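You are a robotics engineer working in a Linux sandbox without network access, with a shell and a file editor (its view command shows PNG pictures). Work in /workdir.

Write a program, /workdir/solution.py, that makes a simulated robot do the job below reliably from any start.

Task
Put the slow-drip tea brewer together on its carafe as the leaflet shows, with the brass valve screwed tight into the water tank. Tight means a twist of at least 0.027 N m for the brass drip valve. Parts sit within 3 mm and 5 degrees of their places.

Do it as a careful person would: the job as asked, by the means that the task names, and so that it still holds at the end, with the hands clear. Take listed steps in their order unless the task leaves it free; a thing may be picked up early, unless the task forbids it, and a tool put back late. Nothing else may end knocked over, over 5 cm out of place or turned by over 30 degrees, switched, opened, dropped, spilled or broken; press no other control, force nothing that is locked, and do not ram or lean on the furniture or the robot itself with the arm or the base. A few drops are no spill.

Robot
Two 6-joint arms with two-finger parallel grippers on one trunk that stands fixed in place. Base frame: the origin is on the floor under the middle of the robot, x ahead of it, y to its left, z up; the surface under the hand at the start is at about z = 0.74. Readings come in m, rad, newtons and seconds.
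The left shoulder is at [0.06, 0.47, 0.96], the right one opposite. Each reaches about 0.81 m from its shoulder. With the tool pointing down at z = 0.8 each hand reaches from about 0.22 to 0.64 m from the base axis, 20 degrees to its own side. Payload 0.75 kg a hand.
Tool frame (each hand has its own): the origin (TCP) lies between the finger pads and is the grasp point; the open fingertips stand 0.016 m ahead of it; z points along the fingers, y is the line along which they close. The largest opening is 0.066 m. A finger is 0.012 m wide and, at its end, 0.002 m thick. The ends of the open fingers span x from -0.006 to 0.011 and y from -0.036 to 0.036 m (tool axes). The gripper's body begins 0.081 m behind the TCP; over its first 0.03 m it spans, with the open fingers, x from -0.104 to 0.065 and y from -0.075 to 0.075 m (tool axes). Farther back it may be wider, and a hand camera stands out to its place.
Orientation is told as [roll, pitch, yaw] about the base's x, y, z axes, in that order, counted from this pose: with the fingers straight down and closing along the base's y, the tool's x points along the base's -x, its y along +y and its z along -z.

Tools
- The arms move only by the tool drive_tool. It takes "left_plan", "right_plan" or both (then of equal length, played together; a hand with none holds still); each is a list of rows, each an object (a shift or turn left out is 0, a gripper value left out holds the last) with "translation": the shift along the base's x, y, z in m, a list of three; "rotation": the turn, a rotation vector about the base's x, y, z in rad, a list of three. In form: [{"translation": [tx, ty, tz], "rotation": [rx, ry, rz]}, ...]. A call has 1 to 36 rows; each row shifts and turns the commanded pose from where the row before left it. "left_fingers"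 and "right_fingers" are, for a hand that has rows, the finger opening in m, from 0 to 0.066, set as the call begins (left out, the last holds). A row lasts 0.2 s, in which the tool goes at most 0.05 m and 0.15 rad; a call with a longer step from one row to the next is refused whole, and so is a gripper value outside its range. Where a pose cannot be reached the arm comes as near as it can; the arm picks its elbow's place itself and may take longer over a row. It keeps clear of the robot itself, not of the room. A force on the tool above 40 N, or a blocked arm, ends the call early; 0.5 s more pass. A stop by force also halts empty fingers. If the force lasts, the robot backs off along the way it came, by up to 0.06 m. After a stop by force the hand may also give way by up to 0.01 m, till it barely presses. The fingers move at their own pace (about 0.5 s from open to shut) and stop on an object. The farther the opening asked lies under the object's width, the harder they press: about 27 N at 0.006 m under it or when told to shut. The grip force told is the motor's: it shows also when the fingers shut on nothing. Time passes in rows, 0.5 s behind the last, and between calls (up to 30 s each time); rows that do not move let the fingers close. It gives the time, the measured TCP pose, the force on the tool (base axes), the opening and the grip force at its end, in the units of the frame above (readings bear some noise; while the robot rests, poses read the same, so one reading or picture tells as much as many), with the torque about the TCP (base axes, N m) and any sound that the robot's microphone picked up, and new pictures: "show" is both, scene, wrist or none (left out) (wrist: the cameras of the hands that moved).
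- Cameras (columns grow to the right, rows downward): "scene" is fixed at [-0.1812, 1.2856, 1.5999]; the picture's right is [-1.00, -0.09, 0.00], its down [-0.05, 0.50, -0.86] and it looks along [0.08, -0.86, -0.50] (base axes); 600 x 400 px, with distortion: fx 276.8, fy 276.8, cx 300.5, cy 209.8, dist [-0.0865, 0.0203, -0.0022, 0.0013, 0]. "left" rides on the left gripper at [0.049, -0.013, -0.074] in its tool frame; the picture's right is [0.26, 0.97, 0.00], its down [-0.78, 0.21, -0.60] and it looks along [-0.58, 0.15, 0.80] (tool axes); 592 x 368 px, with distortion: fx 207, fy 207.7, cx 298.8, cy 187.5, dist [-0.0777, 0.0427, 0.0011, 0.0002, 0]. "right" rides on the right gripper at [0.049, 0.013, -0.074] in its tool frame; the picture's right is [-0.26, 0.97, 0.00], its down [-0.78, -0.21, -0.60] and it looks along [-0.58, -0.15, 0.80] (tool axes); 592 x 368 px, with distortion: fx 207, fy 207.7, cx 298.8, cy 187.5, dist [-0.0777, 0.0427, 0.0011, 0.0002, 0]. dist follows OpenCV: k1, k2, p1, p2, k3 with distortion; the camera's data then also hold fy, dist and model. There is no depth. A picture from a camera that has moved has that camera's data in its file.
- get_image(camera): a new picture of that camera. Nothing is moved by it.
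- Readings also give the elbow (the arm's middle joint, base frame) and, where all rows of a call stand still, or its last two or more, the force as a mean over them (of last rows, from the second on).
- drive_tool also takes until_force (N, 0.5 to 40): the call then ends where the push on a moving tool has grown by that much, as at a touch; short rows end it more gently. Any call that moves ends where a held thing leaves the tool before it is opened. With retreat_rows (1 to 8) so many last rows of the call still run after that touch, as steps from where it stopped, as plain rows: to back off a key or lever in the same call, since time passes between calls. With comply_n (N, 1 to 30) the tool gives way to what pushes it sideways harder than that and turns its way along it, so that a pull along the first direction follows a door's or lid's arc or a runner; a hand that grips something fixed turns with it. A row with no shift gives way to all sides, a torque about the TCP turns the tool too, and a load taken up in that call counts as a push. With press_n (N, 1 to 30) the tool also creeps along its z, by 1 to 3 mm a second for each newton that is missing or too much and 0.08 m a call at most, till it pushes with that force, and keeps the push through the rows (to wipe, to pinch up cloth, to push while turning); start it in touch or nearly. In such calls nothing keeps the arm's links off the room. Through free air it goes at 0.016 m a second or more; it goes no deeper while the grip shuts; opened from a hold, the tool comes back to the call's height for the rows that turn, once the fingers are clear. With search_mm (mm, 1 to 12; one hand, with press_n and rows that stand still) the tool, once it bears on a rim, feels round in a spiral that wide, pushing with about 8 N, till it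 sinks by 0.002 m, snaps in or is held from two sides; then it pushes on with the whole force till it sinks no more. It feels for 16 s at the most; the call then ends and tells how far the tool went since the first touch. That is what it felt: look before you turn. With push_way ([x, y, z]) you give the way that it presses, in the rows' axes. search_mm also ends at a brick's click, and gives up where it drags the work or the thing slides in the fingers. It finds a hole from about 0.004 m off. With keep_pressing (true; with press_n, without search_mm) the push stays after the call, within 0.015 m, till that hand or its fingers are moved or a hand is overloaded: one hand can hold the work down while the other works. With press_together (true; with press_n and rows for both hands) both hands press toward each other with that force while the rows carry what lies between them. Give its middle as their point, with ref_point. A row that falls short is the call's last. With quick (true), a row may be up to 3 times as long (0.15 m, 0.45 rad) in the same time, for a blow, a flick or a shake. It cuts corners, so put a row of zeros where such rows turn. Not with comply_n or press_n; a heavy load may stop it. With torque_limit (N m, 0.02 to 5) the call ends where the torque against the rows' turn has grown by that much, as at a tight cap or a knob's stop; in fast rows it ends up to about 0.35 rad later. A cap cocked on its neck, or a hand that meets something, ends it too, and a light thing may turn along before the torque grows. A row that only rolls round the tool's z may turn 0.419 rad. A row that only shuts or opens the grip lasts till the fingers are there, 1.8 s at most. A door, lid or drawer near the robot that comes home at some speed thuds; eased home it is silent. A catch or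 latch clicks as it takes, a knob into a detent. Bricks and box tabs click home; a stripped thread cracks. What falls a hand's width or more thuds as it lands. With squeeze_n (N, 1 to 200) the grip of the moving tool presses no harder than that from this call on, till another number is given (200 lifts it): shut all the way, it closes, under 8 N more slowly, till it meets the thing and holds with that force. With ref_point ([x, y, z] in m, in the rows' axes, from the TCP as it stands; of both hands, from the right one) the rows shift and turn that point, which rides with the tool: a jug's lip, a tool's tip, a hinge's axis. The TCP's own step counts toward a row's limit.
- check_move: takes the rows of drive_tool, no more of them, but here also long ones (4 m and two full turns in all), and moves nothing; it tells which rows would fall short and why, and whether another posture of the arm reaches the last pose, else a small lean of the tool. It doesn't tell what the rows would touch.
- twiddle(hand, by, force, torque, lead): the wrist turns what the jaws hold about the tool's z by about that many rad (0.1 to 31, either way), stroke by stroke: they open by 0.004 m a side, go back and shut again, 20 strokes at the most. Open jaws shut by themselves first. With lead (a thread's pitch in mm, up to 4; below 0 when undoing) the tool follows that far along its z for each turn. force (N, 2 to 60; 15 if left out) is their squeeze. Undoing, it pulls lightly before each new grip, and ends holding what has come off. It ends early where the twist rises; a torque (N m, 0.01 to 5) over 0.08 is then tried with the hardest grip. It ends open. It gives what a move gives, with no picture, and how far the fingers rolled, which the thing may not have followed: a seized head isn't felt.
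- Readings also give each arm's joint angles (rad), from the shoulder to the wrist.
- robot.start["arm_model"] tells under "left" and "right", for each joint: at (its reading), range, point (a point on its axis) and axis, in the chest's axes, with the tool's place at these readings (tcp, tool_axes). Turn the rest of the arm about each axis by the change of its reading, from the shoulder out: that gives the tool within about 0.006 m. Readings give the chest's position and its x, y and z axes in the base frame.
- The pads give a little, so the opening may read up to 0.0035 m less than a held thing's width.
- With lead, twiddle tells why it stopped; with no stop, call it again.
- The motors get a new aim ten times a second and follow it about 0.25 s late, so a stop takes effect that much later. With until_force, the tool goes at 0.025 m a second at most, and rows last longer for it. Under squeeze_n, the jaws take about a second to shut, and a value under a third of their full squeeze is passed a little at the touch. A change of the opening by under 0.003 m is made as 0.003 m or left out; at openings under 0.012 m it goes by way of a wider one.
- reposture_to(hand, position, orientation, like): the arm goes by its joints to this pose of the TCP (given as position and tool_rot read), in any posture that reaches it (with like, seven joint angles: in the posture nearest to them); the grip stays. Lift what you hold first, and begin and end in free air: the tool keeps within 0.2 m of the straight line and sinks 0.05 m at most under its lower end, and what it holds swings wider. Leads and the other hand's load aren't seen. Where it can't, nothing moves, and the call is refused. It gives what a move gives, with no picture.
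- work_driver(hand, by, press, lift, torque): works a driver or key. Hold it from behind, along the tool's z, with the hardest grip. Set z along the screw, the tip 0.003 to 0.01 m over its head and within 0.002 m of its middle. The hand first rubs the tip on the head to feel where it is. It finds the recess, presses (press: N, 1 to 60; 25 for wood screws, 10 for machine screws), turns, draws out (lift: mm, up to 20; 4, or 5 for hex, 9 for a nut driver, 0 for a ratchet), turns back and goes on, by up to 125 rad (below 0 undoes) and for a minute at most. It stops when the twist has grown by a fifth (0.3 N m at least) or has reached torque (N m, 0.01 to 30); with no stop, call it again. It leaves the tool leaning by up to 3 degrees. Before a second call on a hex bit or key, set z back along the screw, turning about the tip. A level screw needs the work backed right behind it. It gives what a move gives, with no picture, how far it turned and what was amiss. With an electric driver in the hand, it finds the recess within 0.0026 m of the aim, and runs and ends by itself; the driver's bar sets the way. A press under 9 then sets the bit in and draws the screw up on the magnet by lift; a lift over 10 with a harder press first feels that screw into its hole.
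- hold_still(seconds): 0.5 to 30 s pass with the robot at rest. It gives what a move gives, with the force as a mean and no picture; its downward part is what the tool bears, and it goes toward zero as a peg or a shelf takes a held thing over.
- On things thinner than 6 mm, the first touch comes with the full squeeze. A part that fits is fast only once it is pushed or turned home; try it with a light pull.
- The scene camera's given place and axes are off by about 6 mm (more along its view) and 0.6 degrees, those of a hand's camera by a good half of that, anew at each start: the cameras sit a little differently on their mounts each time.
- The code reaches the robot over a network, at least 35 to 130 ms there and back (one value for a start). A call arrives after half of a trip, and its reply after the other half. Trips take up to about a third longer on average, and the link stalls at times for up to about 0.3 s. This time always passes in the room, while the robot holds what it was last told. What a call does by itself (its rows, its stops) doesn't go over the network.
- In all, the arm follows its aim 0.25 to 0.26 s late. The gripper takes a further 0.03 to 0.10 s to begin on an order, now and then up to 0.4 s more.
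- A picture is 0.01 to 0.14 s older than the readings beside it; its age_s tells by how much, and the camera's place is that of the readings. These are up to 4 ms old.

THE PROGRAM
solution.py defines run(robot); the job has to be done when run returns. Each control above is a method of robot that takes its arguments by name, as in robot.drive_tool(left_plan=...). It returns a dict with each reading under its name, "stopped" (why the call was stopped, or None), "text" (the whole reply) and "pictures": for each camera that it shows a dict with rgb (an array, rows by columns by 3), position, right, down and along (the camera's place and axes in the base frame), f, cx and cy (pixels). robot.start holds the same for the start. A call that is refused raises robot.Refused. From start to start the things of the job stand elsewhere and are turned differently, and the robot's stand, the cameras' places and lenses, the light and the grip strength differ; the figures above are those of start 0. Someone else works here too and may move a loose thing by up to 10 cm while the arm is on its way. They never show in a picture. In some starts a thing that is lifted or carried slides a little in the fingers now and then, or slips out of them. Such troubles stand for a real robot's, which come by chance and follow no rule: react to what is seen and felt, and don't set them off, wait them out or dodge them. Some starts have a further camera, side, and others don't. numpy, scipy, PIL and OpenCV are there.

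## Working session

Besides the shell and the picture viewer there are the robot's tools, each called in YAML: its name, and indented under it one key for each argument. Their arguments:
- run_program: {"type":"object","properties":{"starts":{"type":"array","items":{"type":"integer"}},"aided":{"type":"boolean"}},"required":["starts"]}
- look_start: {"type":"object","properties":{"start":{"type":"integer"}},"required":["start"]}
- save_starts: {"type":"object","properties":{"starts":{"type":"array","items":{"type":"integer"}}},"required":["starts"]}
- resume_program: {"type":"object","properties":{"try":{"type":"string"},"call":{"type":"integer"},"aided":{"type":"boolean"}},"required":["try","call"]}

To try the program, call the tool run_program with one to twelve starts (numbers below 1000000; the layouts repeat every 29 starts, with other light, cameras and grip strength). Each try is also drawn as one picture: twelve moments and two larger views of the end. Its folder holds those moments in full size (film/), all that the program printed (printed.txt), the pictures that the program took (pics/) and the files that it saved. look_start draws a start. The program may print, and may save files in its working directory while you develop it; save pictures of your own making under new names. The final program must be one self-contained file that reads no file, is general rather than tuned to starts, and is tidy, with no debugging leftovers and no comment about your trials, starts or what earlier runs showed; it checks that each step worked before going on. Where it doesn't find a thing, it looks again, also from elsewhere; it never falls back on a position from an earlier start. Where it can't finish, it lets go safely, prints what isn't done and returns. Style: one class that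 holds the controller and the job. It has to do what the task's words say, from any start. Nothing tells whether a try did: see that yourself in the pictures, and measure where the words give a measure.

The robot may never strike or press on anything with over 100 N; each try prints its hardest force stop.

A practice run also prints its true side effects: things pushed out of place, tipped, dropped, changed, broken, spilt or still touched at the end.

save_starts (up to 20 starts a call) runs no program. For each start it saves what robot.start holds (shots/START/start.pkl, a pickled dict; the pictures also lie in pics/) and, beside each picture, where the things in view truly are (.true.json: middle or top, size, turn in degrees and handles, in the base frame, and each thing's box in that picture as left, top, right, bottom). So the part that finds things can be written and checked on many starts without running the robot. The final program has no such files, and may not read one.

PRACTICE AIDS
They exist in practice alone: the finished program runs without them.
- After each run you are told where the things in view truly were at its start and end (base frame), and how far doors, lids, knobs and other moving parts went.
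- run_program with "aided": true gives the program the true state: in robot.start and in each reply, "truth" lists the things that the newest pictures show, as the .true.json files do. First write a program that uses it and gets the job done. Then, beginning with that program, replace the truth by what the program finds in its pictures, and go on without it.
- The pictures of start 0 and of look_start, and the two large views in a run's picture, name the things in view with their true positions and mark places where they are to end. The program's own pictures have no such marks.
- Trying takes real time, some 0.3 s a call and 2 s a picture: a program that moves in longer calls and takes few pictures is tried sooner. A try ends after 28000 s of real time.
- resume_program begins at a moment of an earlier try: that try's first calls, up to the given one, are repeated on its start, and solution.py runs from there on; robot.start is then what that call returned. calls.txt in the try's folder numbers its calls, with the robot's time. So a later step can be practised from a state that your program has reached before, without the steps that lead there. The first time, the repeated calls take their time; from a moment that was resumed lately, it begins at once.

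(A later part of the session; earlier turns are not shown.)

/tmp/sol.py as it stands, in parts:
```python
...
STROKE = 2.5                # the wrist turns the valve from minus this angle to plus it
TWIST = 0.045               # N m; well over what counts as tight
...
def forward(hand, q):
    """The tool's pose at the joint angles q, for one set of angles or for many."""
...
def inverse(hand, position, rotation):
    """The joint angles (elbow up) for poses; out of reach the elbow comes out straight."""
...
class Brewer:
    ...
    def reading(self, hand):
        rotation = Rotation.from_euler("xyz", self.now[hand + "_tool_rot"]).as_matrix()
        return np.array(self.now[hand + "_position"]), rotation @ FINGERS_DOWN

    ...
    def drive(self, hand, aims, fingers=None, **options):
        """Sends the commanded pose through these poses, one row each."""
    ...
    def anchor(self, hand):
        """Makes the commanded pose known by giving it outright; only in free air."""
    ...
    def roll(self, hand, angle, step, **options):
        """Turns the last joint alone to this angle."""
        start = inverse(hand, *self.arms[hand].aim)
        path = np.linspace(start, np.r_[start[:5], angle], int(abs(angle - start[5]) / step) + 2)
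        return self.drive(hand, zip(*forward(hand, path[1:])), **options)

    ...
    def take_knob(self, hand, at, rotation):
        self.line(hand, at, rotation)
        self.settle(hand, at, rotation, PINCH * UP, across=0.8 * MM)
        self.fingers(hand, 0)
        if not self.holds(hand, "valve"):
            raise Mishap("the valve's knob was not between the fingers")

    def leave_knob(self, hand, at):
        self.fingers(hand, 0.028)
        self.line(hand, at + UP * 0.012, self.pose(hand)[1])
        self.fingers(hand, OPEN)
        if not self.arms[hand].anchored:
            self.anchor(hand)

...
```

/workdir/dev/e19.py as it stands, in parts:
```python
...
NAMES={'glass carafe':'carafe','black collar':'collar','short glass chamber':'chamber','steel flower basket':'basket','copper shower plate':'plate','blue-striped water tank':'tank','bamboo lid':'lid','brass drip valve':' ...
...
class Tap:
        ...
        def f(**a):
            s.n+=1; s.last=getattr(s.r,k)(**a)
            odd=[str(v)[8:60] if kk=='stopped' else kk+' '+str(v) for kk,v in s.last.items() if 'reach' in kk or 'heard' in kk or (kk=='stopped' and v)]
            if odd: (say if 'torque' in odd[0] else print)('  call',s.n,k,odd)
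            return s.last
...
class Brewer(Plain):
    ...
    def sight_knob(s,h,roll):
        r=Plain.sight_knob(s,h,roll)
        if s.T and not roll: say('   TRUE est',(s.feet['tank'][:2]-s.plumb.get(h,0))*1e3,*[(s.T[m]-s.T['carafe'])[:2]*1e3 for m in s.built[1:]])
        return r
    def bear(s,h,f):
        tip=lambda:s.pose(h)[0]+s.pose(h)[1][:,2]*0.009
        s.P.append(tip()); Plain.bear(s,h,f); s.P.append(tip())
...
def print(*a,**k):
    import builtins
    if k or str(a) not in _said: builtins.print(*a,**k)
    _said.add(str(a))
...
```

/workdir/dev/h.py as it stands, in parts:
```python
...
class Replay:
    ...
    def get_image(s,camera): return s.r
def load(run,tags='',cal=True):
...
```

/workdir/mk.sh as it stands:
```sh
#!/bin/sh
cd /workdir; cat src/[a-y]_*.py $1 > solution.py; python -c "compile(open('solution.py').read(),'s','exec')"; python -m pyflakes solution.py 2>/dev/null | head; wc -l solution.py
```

```bash
cd /workdir && for f in dev/x10.py dev/x7.py; do echo "--- $f"; cut -c1-260 $f | head -30; done; grep -n "stroke\|knob" runs/043_start25/say.txt | grep -v TRUE | cut -c1-60; grep -n "torque\|twist" runs/043_start25/say.txt | cut -c1-200
```

```text
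--- dev/x10.py
def exp(s,h,at,R):
    a=s.arms[h]
    def tell(tag):
        v=s.look(h,'in valve'); t=v.raw['valve']; k=v.raw['tank']; print(tag,s.robot.n,(s.pose(h)[0]-at)*1e3,'F',s.now[h+'_ft_force'][2],'M',s.now[h+'_moment'][2],'q6 %.2f'%inverse(h,*s.reading(h))[5],'V',t['centre'],t['tilt'],'T',k['yaw'],k['tilt'],'rel',(k['
    def roll(to,step=0.14,**o):
        q=inverse(h,*a.aim); by=to-q[5]; n=int(abs(by)/step)+1
        return s.drive(h,[forward(h,q+[0,0,0,0,0,by*i/n]) for i in range(1,n+1)],**o)
    def bear(F):
        q=inverse(h,*s.reading(h)); sag,band=s.trail(h,q); lever=np.array([forward(h,q)[0][2]-forward(h,q+1e-4*e)[0][2] for e in np.eye(6)])/1e-4
        aim=q+sag+np.array([0,band[1]*(F>0)+F*lever[1]/200,F*lever[2]/280,0,0,0]); q0=inverse(h,*a.aim)
        s.drive(h,[forward(h,x) for x in np.linspace(q0,aim,3)[1:]]); a.way=np.zeros(6)
    home=s.pose(h)[0]
    for r,F in enumerate((5,5,5,8,10,12,14)):
        bear(F); tell('press %s'%F); ok=roll(2.5,torque_limit=0.06,step=0.14 if r<3 else 0.07); tell('  roll')
        bear(0); s.fingers(h,0.028); roll(-2.5); s.line(h,home-UP*0.001*min(r+1,3),R@about_z(-2.5-inverse(h,at,R)[5])); tell('  back'); s.fingers(h,0.0)
--- dev/x7.py
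def exp(s,h,at,R):
    a=s.arms[h]
    def tell(tag):
        v=s.look(h,'in valve'); t=v.raw['valve']; k=v.raw['tank']; print(tag,s.robot.n,(s.pose(h)[0]-at)*1e3,'F',s.now[h+'_ft_force'][2],'M',s.now[h+'_moment'][2],'q6 %.3f %.3f'%(inverse(h,*s.reading(h))[5],inverse(h,*a.aim)[5]),'V',t['centre'],t['tilt'],'T',k
    def roll(to,step=0.14,**o):
        q=inverse(h,*a.aim); by=to-q[5]; n=int(abs(by)/step)+1
        return s.drive(h,[forward(h,q+[0,0,0,0,0,by*i/n]) for i in range(1,n+1)],**o)
    def bear(F):
        q=inverse(h,*s.reading(h)); sag,band=s.trail(h,q); lever=np.array([forward(h,q)[0][2]-forward(h,q+1e-4*e)[0][2] for e in np.eye(6)])/1e-4
        aim=q+sag+np.array([0,1,1,0,0,0])*(band*(F>0)+F*lever/130); q0=inverse(h,*a.aim)
        s.drive(h,[forward(h,x) for x in np.linspace(q0,aim,4)[1:]]); a.way=np.zeros(6)
    bear(8); tell('press')
    roll(2.4,torque_limit=0.06); tell('roll')
    for r in range(4):
        bear(0); s.fingers(h,0.026); roll(-2.4); tell('back'); s.fingers(h,0.0); bear(8)
        ok=roll(2.4,torque_limit=0.06); tell('roll')
        if not ok: break
    bear(0); s.fingers(h,0.026); roll(-2.4); tell('back'); s.fingers(h,0.0)
    for lim,F in ((0.04,8),(0.06,8),(0.1,8),(0.15,12),(0.25,20),(0.5,25)):
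        bear(F); roll(s.joints(h)[5]+0.6,step=0.03,torque_limit=lim); tell('tighten %s'%lim)
163:383 #90 knob valve left 0.0 0.066 ('tank', [0.362, 0.091
165:      stroke 4 (np.float64(4.964111067293847), False) mo
166:398 #91 knob valve left 0.01 0.0655 ('tank', [0.361, 0.0
168:      stroke 4 (np.float64(4.967862393255102), False) mo
169:412 #92 knob valve left 0.01 0.066 ('tank', [0.361, 0.09
172:      stroke 4 (np.float64(2.6966964917559095), True) mo
173:425 #93 knob valve left 0.01 0.0655 ('tank', [0.361, 0.0
176:      stroke 10 (np.float64(0.022588224186513628), True)
177:438 #94 knob valve left 0.0 0.066 ('tank', [0.361, 0.092
171:  call 417 drive_tool ['in row 21 (left hand): the torque grew by the amount']
175:  call 430 drive_tool ['in row 3 (left hand): the torque grew by the amount ']
```

```bash
cd /workdir && cat > dev/mkres.py <<'EOF'
import pickle,sys,numpy as np
run,k=sys.argv[1],int(sys.argv[2]); log,C,_=pickle.load(open(f'/workdir/runs/{run}/log.pkl','rb')); m=log[k][4]
print(f'''
def resumed(robot):
    b=Brewer(robot); C={ {h:x.round(5).tolist() for h,x in C.items()} }
    for h,x in C.items(): b.arms[h].offsets,b.arms[h].mount=np.array(x[:6]),np.array(x[6:])
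    b.feet={{n:np.array(f) for n,f in { {n:f.round(4).tolist() for n,f in m['feet'].items()} }.items()}}; b.built={m['built']}; b.missing=set(); b.site=b.feet['tank'][:2]
    b.anchor('left'); return b
def tell(b,tag):
    h='left'; r=b.robot.get_image(camera=h); T={{NAMES.get(t['name']):t for t in r['truth']}}; v,k=T['valve'],T['tank']
    Say('%-8s q6 %.3f aim %.3f Mz %.2f Fz %.0f V %d T %d rel %d z%d'%(tag,inverse(h,*b.reading(h))[5],inverse(h,*b.arms[h].aim)[5],b.now[h+'_moment'][2],b.now[h+'_ft_force'][2],v['yaw'],k['yaw'],(v['yaw']-k['yaw'])%360,round(v['centre'][2]*1e3)-900))
def Say(*a): print(*a,end='\\n')
''')
EOF
python dev/mkres.py 043_start25 93 > dev/res.py; cat > dev/x20.py <<'EOF'
def run(robot):
    b=resumed(robot); h='left'
    for i in range(2):
        at,R=b.sight_knob(h,-STROKE); b.take_knob(h,at,R); tell(b,'shut'); b.bear(h,10); tell(b,'press')
        b.roll(h,1-STROKE,0.06,torque_limit=TWIST); tell(b,'stop'); b.bear(h,0); tell(b,'ease'); b.leave_knob(h,at); tell(b,'open')
    at,R=b.sight_knob(h,-STROKE); b.take_knob(h,at,R); b.bear(h,14); tell(b,'press')
    for d in [0.015]*7+[0.1]+[-0.015]*10+[-0.05,-0.1,0.05,0.05]+[0.02]*8:
        q=inverse(h,*b.arms[h].aim); q[5]+=d; b.drive(h,[forward(h,q)]*4); tell(b,'%.3f'%d)
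EOF
./mk.sh "dev/e19.py dev/res.py dev/x20.py"
```

```text
1626 solution.py
```

resume_program:
  try: "043_start25"
  call: 425
  aided: true

```text
start 25: the program crashed; ended at 729 s after 7 calls; force stops 0; side effects: db valve is still touched; picture: runs/051_start25/film.png
truly, at the start (base frame, m): glass carafe middle [0.567, 0.05, 0.784], turned 145.0 degrees; black collar middle [0.359, 0.016, 0.753], turned 169.0 degrees; short glass chamber middle [0.368, 0.178, 0.769], turned -160.0 degrees; steel flower basket middle [0.533, 0.267, 0.763], turned -24.0 degrees; copper shower plate middle [0.439, -0.178, 0.75], turned 37.0 degrees; blue-striped water tank middle [0.669, -0.116, 0.775], turned 40.0 degrees; bamboo lid middle [0.646, 0.426, 0.749], turned -38.0 degrees; brass drip valve middle [0.563, 0.41, 0.803], turned -90.0 degrees; bamboo valve holder middle [0.563, 0.41, 0.751], turned -90.0 degrees
truly, at the end (base frame, m): glass carafe middle [0.356, 0.109, 0.784], turned 108.0 degrees; black collar middle [0.361, 0.093, 0.831], turned -131.0 degrees; short glass chamber middle [0.362, 0.094, 0.861], turned -168.0 degrees; steel flower basket middle [0.361, 0.093, 0.881], turned -52.0 degrees; copper shower plate middle [0.362, 0.092, 0.907], turned 105.0 degrees; blue-striped water tank middle [0.361, 0.092, 0.943], turned 56.0 degrees; bamboo lid middle [0.646, 0.426, 0.749], turned -38.0 degrees; brass drip valve middle [0.361, 0.092, 0.963], turned -34.0 degrees
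shut     q6 -2.457 aim -2.462 Mz -0.02 Fz 11 V -34 T 56 rel 270 z63
Traceback (most recent call last):
  File "solution.py", line 1622, in run
    at,R=b.sight_knob(h,-STROKE); b.take_knob(h,at,R); tell(b,'shut'); b.bear(h,10); tell(b,'press')
                                                                       ~~~~~~^^^^^^
  File "solution.py", line 1591, in bear
    s.P.append(tip()); Plain.bear(s,h,f); s.P.append(tip())
    ^^^
AttributeError: 'Brewer' object has no attribute 'P'
```

```bash
cd /workdir && sed -i "s/b=resumed(robot); h='left'/b=resumed(robot); h='left'; b.P=[]/" dev/x20.py && ./mk.sh "dev/e19.py dev/res.py dev/x20.py"
```

```text
1626 solution.py
```

resume_program:
  try: "043_start25"
  call: 425
  aided: true

```text
start 25: the program ran to its end; ended at 802 s after 104 calls; force stops 0; side effects: db valve is still touched; picture: runs/052_start25/film.png
truly, at the start (base frame, m): glass carafe middle [0.567, 0.05, 0.784], turned 145.0 degrees; black collar middle [0.359, 0.016, 0.753], turned 169.0 degrees; short glass chamber middle [0.368, 0.178, 0.769], turned -160.0 degrees; steel flower basket middle [0.533, 0.267, 0.763], turned -24.0 degrees; copper shower plate middle [0.439, -0.178, 0.75], turned 37.0 degrees; blue-striped water tank middle [0.669, -0.116, 0.775], turned 40.0 degrees; bamboo lid middle [0.646, 0.426, 0.749], turned -38.0 degrees; brass drip valve middle [0.563, 0.41, 0.803], turned -90.0 degrees; bamboo valve holder middle [0.563, 0.41, 0.751], turned -90.0 degrees
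truly, at the end (base frame, m): glass carafe middle [0.356, 0.109, 0.784], turned 107.0 degrees; black collar middle [0.362, 0.093, 0.831], turned -131.0 degrees; short glass chamber middle [0.362, 0.094, 0.861], turned -169.0 degrees; steel flower basket middle [0.362, 0.093, 0.881], turned -55.0 degrees; copper shower plate middle [0.362, 0.093, 0.907], turned 103.0 degrees; blue-striped water tank middle [0.361, 0.094, 0.943], turned 40.0 degrees; bamboo lid middle [0.646, 0.426, 0.749], turned -38.0 degrees; brass drip valve middle [0.361, 0.094, 0.963], turned -49.0 degrees
el 273 z64
open     q6 -2.459 aim -2.458 Mz 0.04 Fz -2 V -34 T 53 rel 273 z64
shut     q6 -2.464 aim -2.466 Mz 0.01 Fz 0 V -34 T 53 rel 273 z64
press    q6 -2.466 aim -2.463 Mz 0.02 Fz 24 V -34 T 53 rel 273 z63
stop     q6 -2.421 aim -2.421 Mz -0.04 Fz -1 V -36 T 51 rel 273 z63
ease     q6 -2.423 aim -2.420 Mz 0.00 Fz -8 V -36 T 51 rel 273 z65
open     q6 -2.427 aim -2.425 Mz 0.02 Fz 3 V -36 T 51 rel 273 z64
press    q6 -2.465 aim -2.462 Mz 0.02 Fz 22 V -38 T 50 rel 272 z63
0.015    q6 -2.452 aim -2.447 Mz 0.10 Fz 18 V -38 T 50 rel 272 z63
0.015    q6 -2.440 aim -2.432 Mz 0.06 Fz 18 V -39 T 50 rel 271 z63
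0.015    q6 -2.431 aim -2.417 Mz 0.12 Fz 18 V -40 T 50 rel 270 z63
0.015    q6 -2.414 aim -2.402 Mz 0.14 Fz 18 V -40 T 49 rel 271 z63
0.015    q6 -2.395 aim -2.387 Mz 0.18 Fz 18 V -41 T 48 rel 271 z63
0.015    q6 -2.385 aim -2.372 Mz 0.15 Fz 17 V -42 T 47 rel 271 z63
0.015    q6 -2.364 aim -2.357 Mz 0.10 Fz 17 V -43 T 46 rel 271 z63
0.100    q6 -2.264 aim -2.257 Mz 0.12 Fz 13 V -47 T 42 rel 271 z63
-0.015   q6 -2.268 aim -2.272 Mz -0.04 Fz 10 V -47 T 42 rel 271 z63
-0.015   q6 -2.287 aim -2.287 Mz 0.04 Fz 19 V -47 T 42 rel 271 z63
-0.015   q6 -2.302 aim -2.302 Mz -0.07 Fz 18 V -47 T 42 rel 271 z63
-0.015   q6 -2.315 aim -2.317 Mz -0.02 Fz 25 V -47 T 42 rel 271 z63
-0.015   q6 -2.330 aim -2.332 Mz -0.07 Fz 14 V -47 T 42 rel 271 z63
-0.015   q6 -2.342 aim -2.347 Mz -0.10 Fz 14 V -46 T 42 rel 272 z63
-0.015   q6 -2.354 aim -2.362 Mz -0.05 Fz 17 V -46 T 42 rel 272 z63
-0.015   q6 -2.370 aim -2.377 Mz -0.06 Fz 23 V -45 T 42 rel 273 z63
-0.015   q6 -2.384 aim -2.392 Mz -0.06 Fz 22 V -45 T 43 rel 272 z63
-0.015   q6 -2.403 aim -2.407 Mz -0.10 Fz 23 V -44 T 43 rel 273 z63
-0.050   q6 -2.454 aim -2.457 Mz -0.10 Fz 22 V -42 T 43 rel 275 z63
-0.100   q6 -2.550 aim -2.557 Mz -0.08 Fz 19 V -36 T 43 rel 281 z63
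0.050    q6 -2.512 aim -2.507 Mz 0.11 Fz 24 V -39 T 43 rel 278 z63
0.050    q6 -2.464 aim -2.457 Mz 0.08 Fz 19 V -41 T 43 rel 276 z63
0.020    q6 -2.445 aim -2.437 Mz 0.09 Fz 19 V -42 T 43 rel 275 z63
0.020    q6 -2.423 aim -2.417 Mz 0.11 Fz 21 V -44 T 43 rel 273 z63
0.020    q6 -2.399 aim -2.397 Mz 0.10 Fz 21 V -45 T 42 rel 273 z63
0.020    q6 -2.386 aim -2.376 Mz 0.08 Fz 17 V -46 T 42 rel 272 z63
0.020    q6 -2.363 aim -2.356 Mz 0.07 Fz 23 V -47 T 42 rel 271 z63
0.020    q6 -2.349 aim -2.336 Mz 0.12 Fz 15 V -48 T 42 rel 270 z63
0.020    q6 -2.327 aim -2.316 Mz 0.10 Fz 14 V -48 T 41 rel 271 z63
0.020    q6 -2.307 aim -2.296 Mz 0.14 Fz 25 V -49 T 40 rel 271 z63
```

```bash
cd /workdir; ls; ls src; cat mk.sh; cat runs/052_start25/printed.txt | head -80
```

```text
dev
lay.py
mk.sh
pics
runs
shots
solution.py
solution_050.py.bak
src
src_033
src_040
src_047
src_050
start0
a_head.py
b_move.py
c_see.py
d_fit.py
e_find.py
f_plan.py
g_job.py
#!/bin/sh
cd /workdir; cat src/[a-y]_*.py $1 > solution.py; python -c "compile(open('solution.py').read(),'s','exec')"; python -m pyflakes solution.py 2>/dev/null | head; wc -l solution.py
shut     q6 -2.464 aim -2.467 Mz 0.01 Fz -0 V -34 T 56 rel 270 z64
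press    q6 -2.464 aim -2.464 Mz -0.02 Fz 19 V -34 T 55 rel 271 z63
stop     q6 -2.443 aim -2.443 Mz -0.09 Fz -0 V -34 T 53 rel 273 z63
ease     q6 -2.447 aim -2.443 Mz -0.04 Fz 1 V -34 T 53 rel 273 z64
open     q6 -2.459 aim -2.458 Mz 0.04 Fz -2 V -34 T 53 rel 273 z64
shut     q6 -2.464 aim -2.466 Mz 0.01 Fz 0 V -34 T 53 rel 273 z64
press    q6 -2.466 aim -2.463 Mz 0.02 Fz 24 V -34 T 53 rel 273 z63
stop     q6 -2.421 aim -2.421 Mz -0.04 Fz -1 V -36 T 51 rel 273 z63
ease     q6 -2.423 aim -2.420 Mz 0.00 Fz -8 V -36 T 51 rel 273 z65
open     q6 -2.427 aim -2.425 Mz 0.02 Fz 3 V -36 T 51 rel 273 z64
press    q6 -2.465 aim -2.462 Mz 0.02 Fz 22 V -38 T 50 rel 272 z63
0.015    q6 -2.452 aim -2.447 Mz 0.10 Fz 18 V -38 T 50 rel 272 z63
0.015    q6 -2.440 aim -2.432 Mz 0.06 Fz 18 V -39 T 50 rel 271 z63
0.015    q6 -2.431 aim -2.417 Mz 0.12 Fz 18 V -40 T 50 rel 270 z63
0.015    q6 -2.414 aim -2.402 Mz 0.14 Fz 18 V -40 T 49 rel 271 z63
0.015    q6 -2.395 aim -2.387 Mz 0.18 Fz 18 V -41 T 48 rel 271 z63
0.015    q6 -2.385 aim -2.372 Mz 0.15 Fz 17 V -42 T 47 rel 271 z63
0.015    q6 -2.364 aim -2.357 Mz 0.10 Fz 17 V -43 T 46 rel 271 z63
0.100    q6 -2.264 aim -2.257 Mz 0.12 Fz 13 V -47 T 42 rel 271 z63
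-0.015   q6 -2.268 aim -2.272 Mz -0.04 Fz 10 V -47 T 42 rel 271 z63
-0.015   q6 -2.287 aim -2.287 Mz 0.04 Fz 19 V -47 T 42 rel 271 z63
-0.015   q6 -2.302 aim -2.302 Mz -0.07 Fz 18 V -47 T 42 rel 271 z63
-0.015   q6 -2.315 aim -2.317 Mz -0.02 Fz 25 V -47 T 42 rel 271 z63
-0.015   q6 -2.330 aim -2.332 Mz -0.07 Fz 14 V -47 T 42 rel 271 z63
-0.015   q6 -2.342 aim -2.347 Mz -0.10 Fz 14 V -46 T 42 rel 272 z63
-0.015   q6 -2.354 aim -2.362 Mz -0.05 Fz 17 V -46 T 42 rel 272 z63
-0.015   q6 -2.370 aim -2.377 Mz -0.06 Fz 23 V -45 T 42 rel 273 z63
-0.015   q6 -2.384 aim -2.392 Mz -0.06 Fz 22 V -45 T 43 rel 272 z63
-0.015   q6 -2.403 aim -2.407 Mz -0.10 Fz 23 V -44 T 43 rel 273 z63
-0.050   q6 -2.454 aim -2.457 Mz -0.10 Fz 22 V -42 T 43 rel 275 z63
-0.100   q6 -2.550 aim -2.557 Mz -0.08 Fz 19 V -36 T 43 rel 281 z63
0.050    q6 -2.512 aim -2.507 Mz 0.11 Fz 24 V -39 T 43 rel 278 z63
0.050    q6 -2.464 aim -2.457 Mz 0.08 Fz 19 V -41 T 43 rel 276 z63
0.020    q6 -2.445 aim -2.437 Mz 0.09 Fz 19 V -42 T 43 rel 275 z63
0.020    q6 -2.423 aim -2.417 Mz 0.11 Fz 21 V -44 T 43 rel 273 z63
0.020    q6 -2.399 aim -2.397 Mz 0.10 Fz 21 V -45 T 42 rel 273 z63
0.020    q6 -2.386 aim -2.376 Mz 0.08 Fz 17 V -46 T 42 rel 272 z63
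0.020    q6 -2.363 aim -2.356 Mz 0.07 Fz 23 V -47 T 42 rel 271 z63
0.020    q6 -2.349 aim -2.336 Mz 0.12 Fz 15 V -48 T 42 rel 270 z63
0.020    q6 -2.327 aim -2.316 Mz 0.10 Fz 14 V -48 T 41 rel 271 z63
0.020    q6 -2.307 aim -2.296 Mz 0.14 Fz 25 V -49 T 40 rel 271 z63
```

```bash
cd /workdir; wc -l src/*; cat src/g_job.py
```

```text
  264 src/a_head.py
  153 src/b_move.py
   69 src/c_see.py
  200 src/d_fit.py
  251 src/e_find.py
  251 src/f_plan.py
  352 src/g_job.py
 1540 total

    # ------------------------------------------------------------------ handling

    def park(self, hand):
        if norm(self.pose(hand)[0] - PARKING[hand]) > 0.05:
            self.travel(hand, PARKING[hand], attitude(0))

    def make_room(self, hand):
        """Takes the other hand out of this one's way."""
        self.park(HANDS[hand == "left"])

    def back_off(self, hand):
        """Draws the open hand back along its fingers."""
        at, rotation = self.pose(hand)
        self.line(hand, at - STANDOFF * rotation[:, 2], rotation, step=0.01)

    def lift(self, hand, height):
        at, rotation = self.pose(hand)
        self.line(hand, at + UP * height, rotation, step=0.01)

    def holds(self, hand, name):
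        return -0.004 < self.gap(hand) - 2 * PARTS[name][0] * MM < 0.004

    def check_hold(self, hand):
        load = self.arms[hand].load
        if load and not self.holds(hand, load.name):
            raise Mishap(f"the {load.name} has slipped out of the fingers")

    def lost(self, name, what):
        self.missing.add(name)
        return Mishap(f"the {name} {what}")

    def pick(self, plan):
        """Takes a part, looking at it twice on the way in, and lifts it."""
        hand, rotation, name = plan.hand, plan.pick, plan.goal.name
        body = self.body(name)
        at = self.grip_pose(body, rotation)[0]
        self.travel(hand, at - STANDOFF * rotation[:, 2], rotation)
        if opening(body) < OPEN:
            self.fingers(hand, opening(body))
        for way in (0.5, 0):
            found = self.locate(self.look(hand), body)
            if found is None:
                raise self.lost(name, "is not where it was")
            self.note(found)
            rotation = swivel(body.axis, self.body(name).axis) @ rotation
            body, before = posed(name, found.foot, self.body(name).axis), at
            at = self.grip_pose(body, rotation)[0]
            if norm(at - before) > 0.02:
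                raise Mishap(f"the {name} has been moved")
            self.line(hand, at - way * STANDOFF * rotation[:, 2], rotation, step=0.01)
        self.settle(hand, at, rotation, PINCH, across=1.5 * MM)
        self.fingers(hand, (2 * PARTS[name][0] - 6) * MM)
        if not self.holds(hand, name):
            raise self.lost(name, "was not between the fingers")
        at, axes = self.pose(hand)
        self.arms[hand].load = posed(name, (body.foot - at) @ axes * [1, 0, 1], unit(body.axis @ axes * [1, 0, 1]))
        self.arms[hand].lean = plan.lean
        self.lift(hand, rise(body))
        self.check_hold(hand)

    def rest_pose(self, plan, foot):
        """The tool's pose, about as planned, that brings the held part's foot to this place."""
        load = self.arms[plan.hand].load
        rotation = swivel(plan.put @ load.axis, plan.goal.axis) @ plan.put
        position = foot - rotation @ load.foot
        position[2] = max(position[2], TABLE - 0.02 * rotation[2, 2])       # the fingertips stay off the table
        return position, rotation

    def take_aim(self, plan):
        """Brings the held part over its place, sees how both truly stand, and gives the place."""
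        hand, goal, load = plan.hand, plan.goal, self.arms[plan.hand].load
        for further in (0, 0.015, 0.03):
            at, axes = self.rest_pose(plan, goal.foot + UP * rise(goal))
            self.travel(hand, at + self.peep(goal, axes) + further * unit(0.3 * UP + axes[:, 1]), axes)
            view = self.look(hand)
            held = self.locate_load(view)
            if held:
                at, axes = view.tool
                load.foot, load.axis = (held.foot - at) @ axes, held.axis @ axes
            if not on_tower(goal):
                return goal.foot
            top = held and self.locate_top(view, held)
            if top:
                return self.rim(view, top) + UP * (self.seat(load.name) - self.seat(top.name) - PARTS[top.name][2] * MM)
        if held is None:
            raise Mishap(f"the {load.name} sits askew in the fingers")
        raise self.lost(self.built.pop(), "is not where it was set down")

    def has_slid(self, hand):
        view, load = self.look(hand), self.arms[hand].load
        held, (at, axes) = self.locate_load(view), view.tool
        return held is None or norm((held.foot - at) @ axes - load.foot) > 0.004

    def lower(self, plan, place, height):
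        """Lets the held part down from this height over a place; tells whether it got there."""
        hand = plan.hand
        self.settle(hand, *self.rest_pose(plan, place + UP * height), self.arms[hand].load.foot)
        at, axes = self.rest_pose(plan, place)
        for beyond in 0, 0.0025:
            self.line(hand, at - UP * beyond, axes, step=0.004, learn=False)
            self.check_hold(hand)
            short = self.pose(hand)[0][2] - at[2]
            if short < 0.0015:
                break
        return short < 0.004

    def brings_tank(self, hand):
        """Whether the tank comes along on a light pull at the held valve."""
        (at, axes), heights = self.pose(hand), []
        guess = posed("tank", self.feet["tank"] + UP * 0.002)
        for pull in 0, 0.007:
            self.settle(hand, at + UP * pull, axes, across=2 * MM, height=1.2 * MM)
            tank = self.locate(self.look(hand), guess, 0.012)
            heights.append(tank.foot[2] if tank else np.nan)
        self.line(hand, at, axes, step=0.004, learn=False)
        return heights[1] - heights[0] > 0.003

    def seems_in(self, hand, place):
        """Whether the held valve is seen to stand as deep as it does in the nut."""
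        view = self.look(hand)
        valve, tank = self.locate_load(view), self.locate(view, self.body("tank"))
        seat = tank.foot[2] + self.seat("valve") - self.seat("tank") if tank else place[2]
        return valve and valve.foot[2] - (seat + place[2]) / 2 < 0.004

    def thread(self, plan, place):
        """Feels for the nut with the valve's tip. A leaning hand sees the depth poorly, and goes by the pull."""
        for spot in place, *circle(place - UP * 0.002, 0.002, 5):
            self.lower(plan, spot, 0.013)
            if plan.lean == 0 and self.seems_in(plan.hand, place) or self.brings_tank(plan.hand):
                return True
        return False

    def set_down(self, plan):
        """Brings the held part onto its seat, aiming anew if it slides or sticks; gives the place."""
        hand, goal, name = plan.hand, plan.goal, plan.goal.name
        entry = ENTRY[name] * MM if on_tower(goal) else 0.011 * (name == "valve")
        for attempt in range(4):
            place = self.take_aim(plan)
            if on_tower(goal) and name != "valve":
                self.plumb.setdefault(hand, place[:2] - self.drift)
                if attempt == 0:    # The part has some play on the one below; that keeps the tower plumb.
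                    place[:2] -= unit(self.drift) * min(0.8 * norm(self.drift), 0.0007)
            for height in rise(goal), entry + 0.008:
                self.line(hand, *self.rest_pose(plan, place + UP * height), step=0.01)
                self.check_hold(hand)
            if name == "valve" and on_tower(goal):
                down = self.thread(plan, place)
            elif attempt < 2 and self.has_slid(hand):
                down = False
            else:
                down = self.lower(plan, place - UP * 0.002 * (not on_tower(goal)), entry + 0.005) or not on_tower(goal)
            if down:
                return place
            self.lift(hand, self.rest_pose(plan, place)[0][2] + rise(goal) - self.pose(hand)[0][2])
        raise Mishap(f"the {name} does not go down to its place")

    def put(self, plan):
        """Sets the held part down on the table or on the tower, lets go, and checks how it rests."""
        hand, goal, name = plan.hand, plan.goal, plan.goal.name
        place = self.set_down(plan)
        self.fingers(hand, OPEN)
        self.arms[hand].load = None
        self.note(posed(name, place, goal.axis))
        self.back_off(hand)
        view = self.look(hand)
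        found = self.locate(view, posed(name, place, goal.axis))
        if found is None:
            raise self.lost(name, "is not where it was set down")
        self.note(found)
        if on_tower(goal) and name != "valve":
            off = found.foot - place
            if norm(off[:2]) > 0.005 or off[2] > 0.004 or found.axis[2] < np.cos(0.08):
                raise Mishap(f"the {name} is not seated")
            self.drift = self.rim(view, found)[:2] - self.plumb[hand]

    def carry(self, plan):
        self.tries[plan.goal.name, plan.hand, plan.lean] += 1
        self.make_room(plan.hand)
        self.pick(plan)
        self.put(plan)

    def sight_knob(self, hand, roll):
        """Looks at the tank from over the valve's knob, and gives the pose for gripping that."""
        rotation = attitude(heading_to(hand, self.feet["valve"]), roll=roll)
        self.swing(hand, self.grip_pose(self.body("valve"), rotation)[0] + UP * 0.012, rotation)
        view = self.look(hand)
        tank = self.locate(view, self.body("tank"))
        if tank is None:
            raise Mishap("the tank is not to be seen under the hand")
        foot = self.rim(view, tank) + UP * (self.seat("valve") - self.seat("tank") - 0.072)
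        for name in self.built:
            self.feet[name] = np.r_[foot[:2], self.feet[name][2]]
        return self.grip_pose(posed("valve", foot), rotation)

    def take_knob(self, hand, at, rotation):
        self.line(hand, at, rotation)
        self.settle(hand, at, rotation, PINCH * UP, across=0.8 * MM)
        self.fingers(hand, 0)
        if not self.holds(hand, "valve"):
            raise Mishap("the valve's knob was not between the fingers")

    def leave_knob(self, hand, at):
        self.fingers(hand, 0.028)
        self.line(hand, at + UP * 0.012, self.pose(hand)[1])
        self.fingers(hand, OPEN)
        if not self.arms[hand].anchored:
            self.anchor(hand)

    def stroke(self, hand, force, angle):
        """Turns the valve's knob once from a fresh grip: (how far it went, whether it met a stop).

        The hand presses down meanwhile, or the tank would turn along before the valve is tight."""
        at, rotation = self.sight_knob(hand, -STROKE)
        self.take_knob(hand, at, rotation)
        self.bear(hand, force)
        start = self.joints(hand)[5]
        stopped = not self.roll(hand, angle - STROKE, 0.14 if angle > 2 else 0.06, torque_limit=TWIST)
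        turned = self.joints(hand)[5] - start
        self.bear(hand, 0)
        self.leave_knob(hand, at)
        return turned, stopped

    def true_up(self, hand):
        """Shifts the upper parts within their play until the tank stands over the carafe's axis."""
        for tries_left in range(3, -1, -1):
            at, rotation = self.sight_knob(hand, 0)
            middle = self.feet["tank"][:2]
            self.drift = middle - self.plumb.setdefault(hand, middle - self.drift)
            if norm(self.drift) < 0.0015 or not tries_left:
                return
            shift = -np.r_[self.drift, 0]
            x, y, _ = shift @ rotation
            rotation = rotation @ about_z(np.arctan(-x / y))
            self.swing(hand, at + UP * 0.012, rotation)
            self.take_knob(hand, at, rotation)
            # The tank goes a little too far at first, to bring the parts under it along.
            for beyond in UP * 0.002 + 0.001 * unit(shift), np.zeros(3):
                self.settle(hand, at + shift + beyond, rotation, PINCH * UP, across=0.6 * MM, height=1.5 * MM)
            self.leave_knob(hand, at + shift)

    def screw(self, hand):
        """Runs the valve down its thread and tightens it until the wrist feels it stop."""
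        self.make_room(hand)
        rotation = attitude(heading_to(hand, self.feet["valve"]))
        self.travel(hand, self.grip_pose(self.body("valve"), rotation)[0] + UP * 0.03, rotation)
        total = 0
        for _ in range(6):
            turned, stopped = self.stroke(hand, 4, 2 * STROKE)
            total += turned
            if total > 2.3 * 2 * np.pi or (stopped and total > 1.9 * 2 * np.pi):
                break
        self.tight = any(self.stroke(hand, force, 1.0)[1] for force in (10, 11, 12))
        if not self.tight:
            raise Mishap("the valve has not come tight")
        self.true_up(hand)
        self.back_off(hand)

    def recover(self):
        """Frees the hands after a mishap; a part that is still held goes back on the table."""
        for hand, arm in self.arms.items():
            load = arm.load
            if load and self.holds(hand, load.name):
                grip = SimpleNamespace(hand=hand, lean=arm.lean, merit=1)
                for goal in self.standing_places(load.name) + self.lying_places(load.name):
                    plan = self.plan_carry([grip], goal, self.feet)
                    if plan:
                        self.put(plan)
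                        break
                else:
                    raise Trouble(f"there is nowhere to put the {load.name}")
            elif load:
                at, axes = self.pose(hand)
                self.note(posed(load.name, np.r_[(at + axes @ load.foot)[:2], TABLE]))
                self.missing.add(load.name)
                arm.load = None
                self.lift(hand, 0.02)
                self.fingers(hand, OPEN)
            elif self.gap(hand) < OPEN - 0.004:
                self.fingers(hand, OPEN)
                self.back_off(hand)

    # ------------------------------------------------------------------ the job

    def top(self):
        return [name for name in self.built if name != "valve"][-1]

    def stays(self, name):
        """Whether a part is in its place as it is. A valve that stands in the tank is fast there."""
        if name == "valve":
            return on_tower(self.body(name))
        return name == "carafe" and norm(self.feet[name][:2] - self.site) < 0.001

    def advance(self):
        """Takes the next step toward the finished brewer."""
        name = list(PARTS)[len(self.built)]
        if self.missing:
            self.search(min(self.missing, key=list(PARTS).index))
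            if not self.built:
                self.site, self.plumb = None, {}
            return
        if "valve" not in self.toppled and not on_tower(self.body("valve")):
            self.holder = self.feet["valve"]
        if self.site is None:
            self.site = self.choose_site()
        blockers = [] if self.built else self.in_the_way(self.site)[0]
        if blockers:
            self.carry(self.plan_detour(blockers[0]))
        elif "valve" in self.built and not self.tight:
            self.screw("left")
        else:
            if not self.stays(name):
                plan = self.plan_stacking(self.body(name), self.site)
                self.carry(plan or self.plan_detour(name))
                if plan is None:
                    return
            self.built.append(name)
            self.site, self.berth = self.feet[name][:2], CARAFE_SWEEP

    def work(self):
        self.survey()
        for _ in range(45):
            try:
                self.recover()
                if len(self.built) == len(PARTS):
                    for hand in HANDS:
                        self.park(hand)
                    return
                self.advance()
            except Mishap as mishap:
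                print(f"{mishap}; trying again")
        raise Trouble("too much has gone wrong")

    def give_up(self, why):
        """Lets go of what is held where that is safe, clears the hands and tells what is left."""
        try:
            self.recover()
            for hand in HANDS:
                self.park(hand)
        except Exception as error:
            print(f"The hands are not clear: {error}")
        left = [f"placing the {name}" for name in PARTS if name not in self.built]
        print(f"Stopped: {why}. Not done: {', '.join(left + ['tightening the valve'] * (not self.tight))}.")


def run(robot):
    brewer = Brewer(robot)
    try:
        brewer.work()
        print("The brewer is put together and its valve is tight.")
    except Exception as error:      # Whatever stops the job, the hands let go safely.
        brewer.give_up(error)
```

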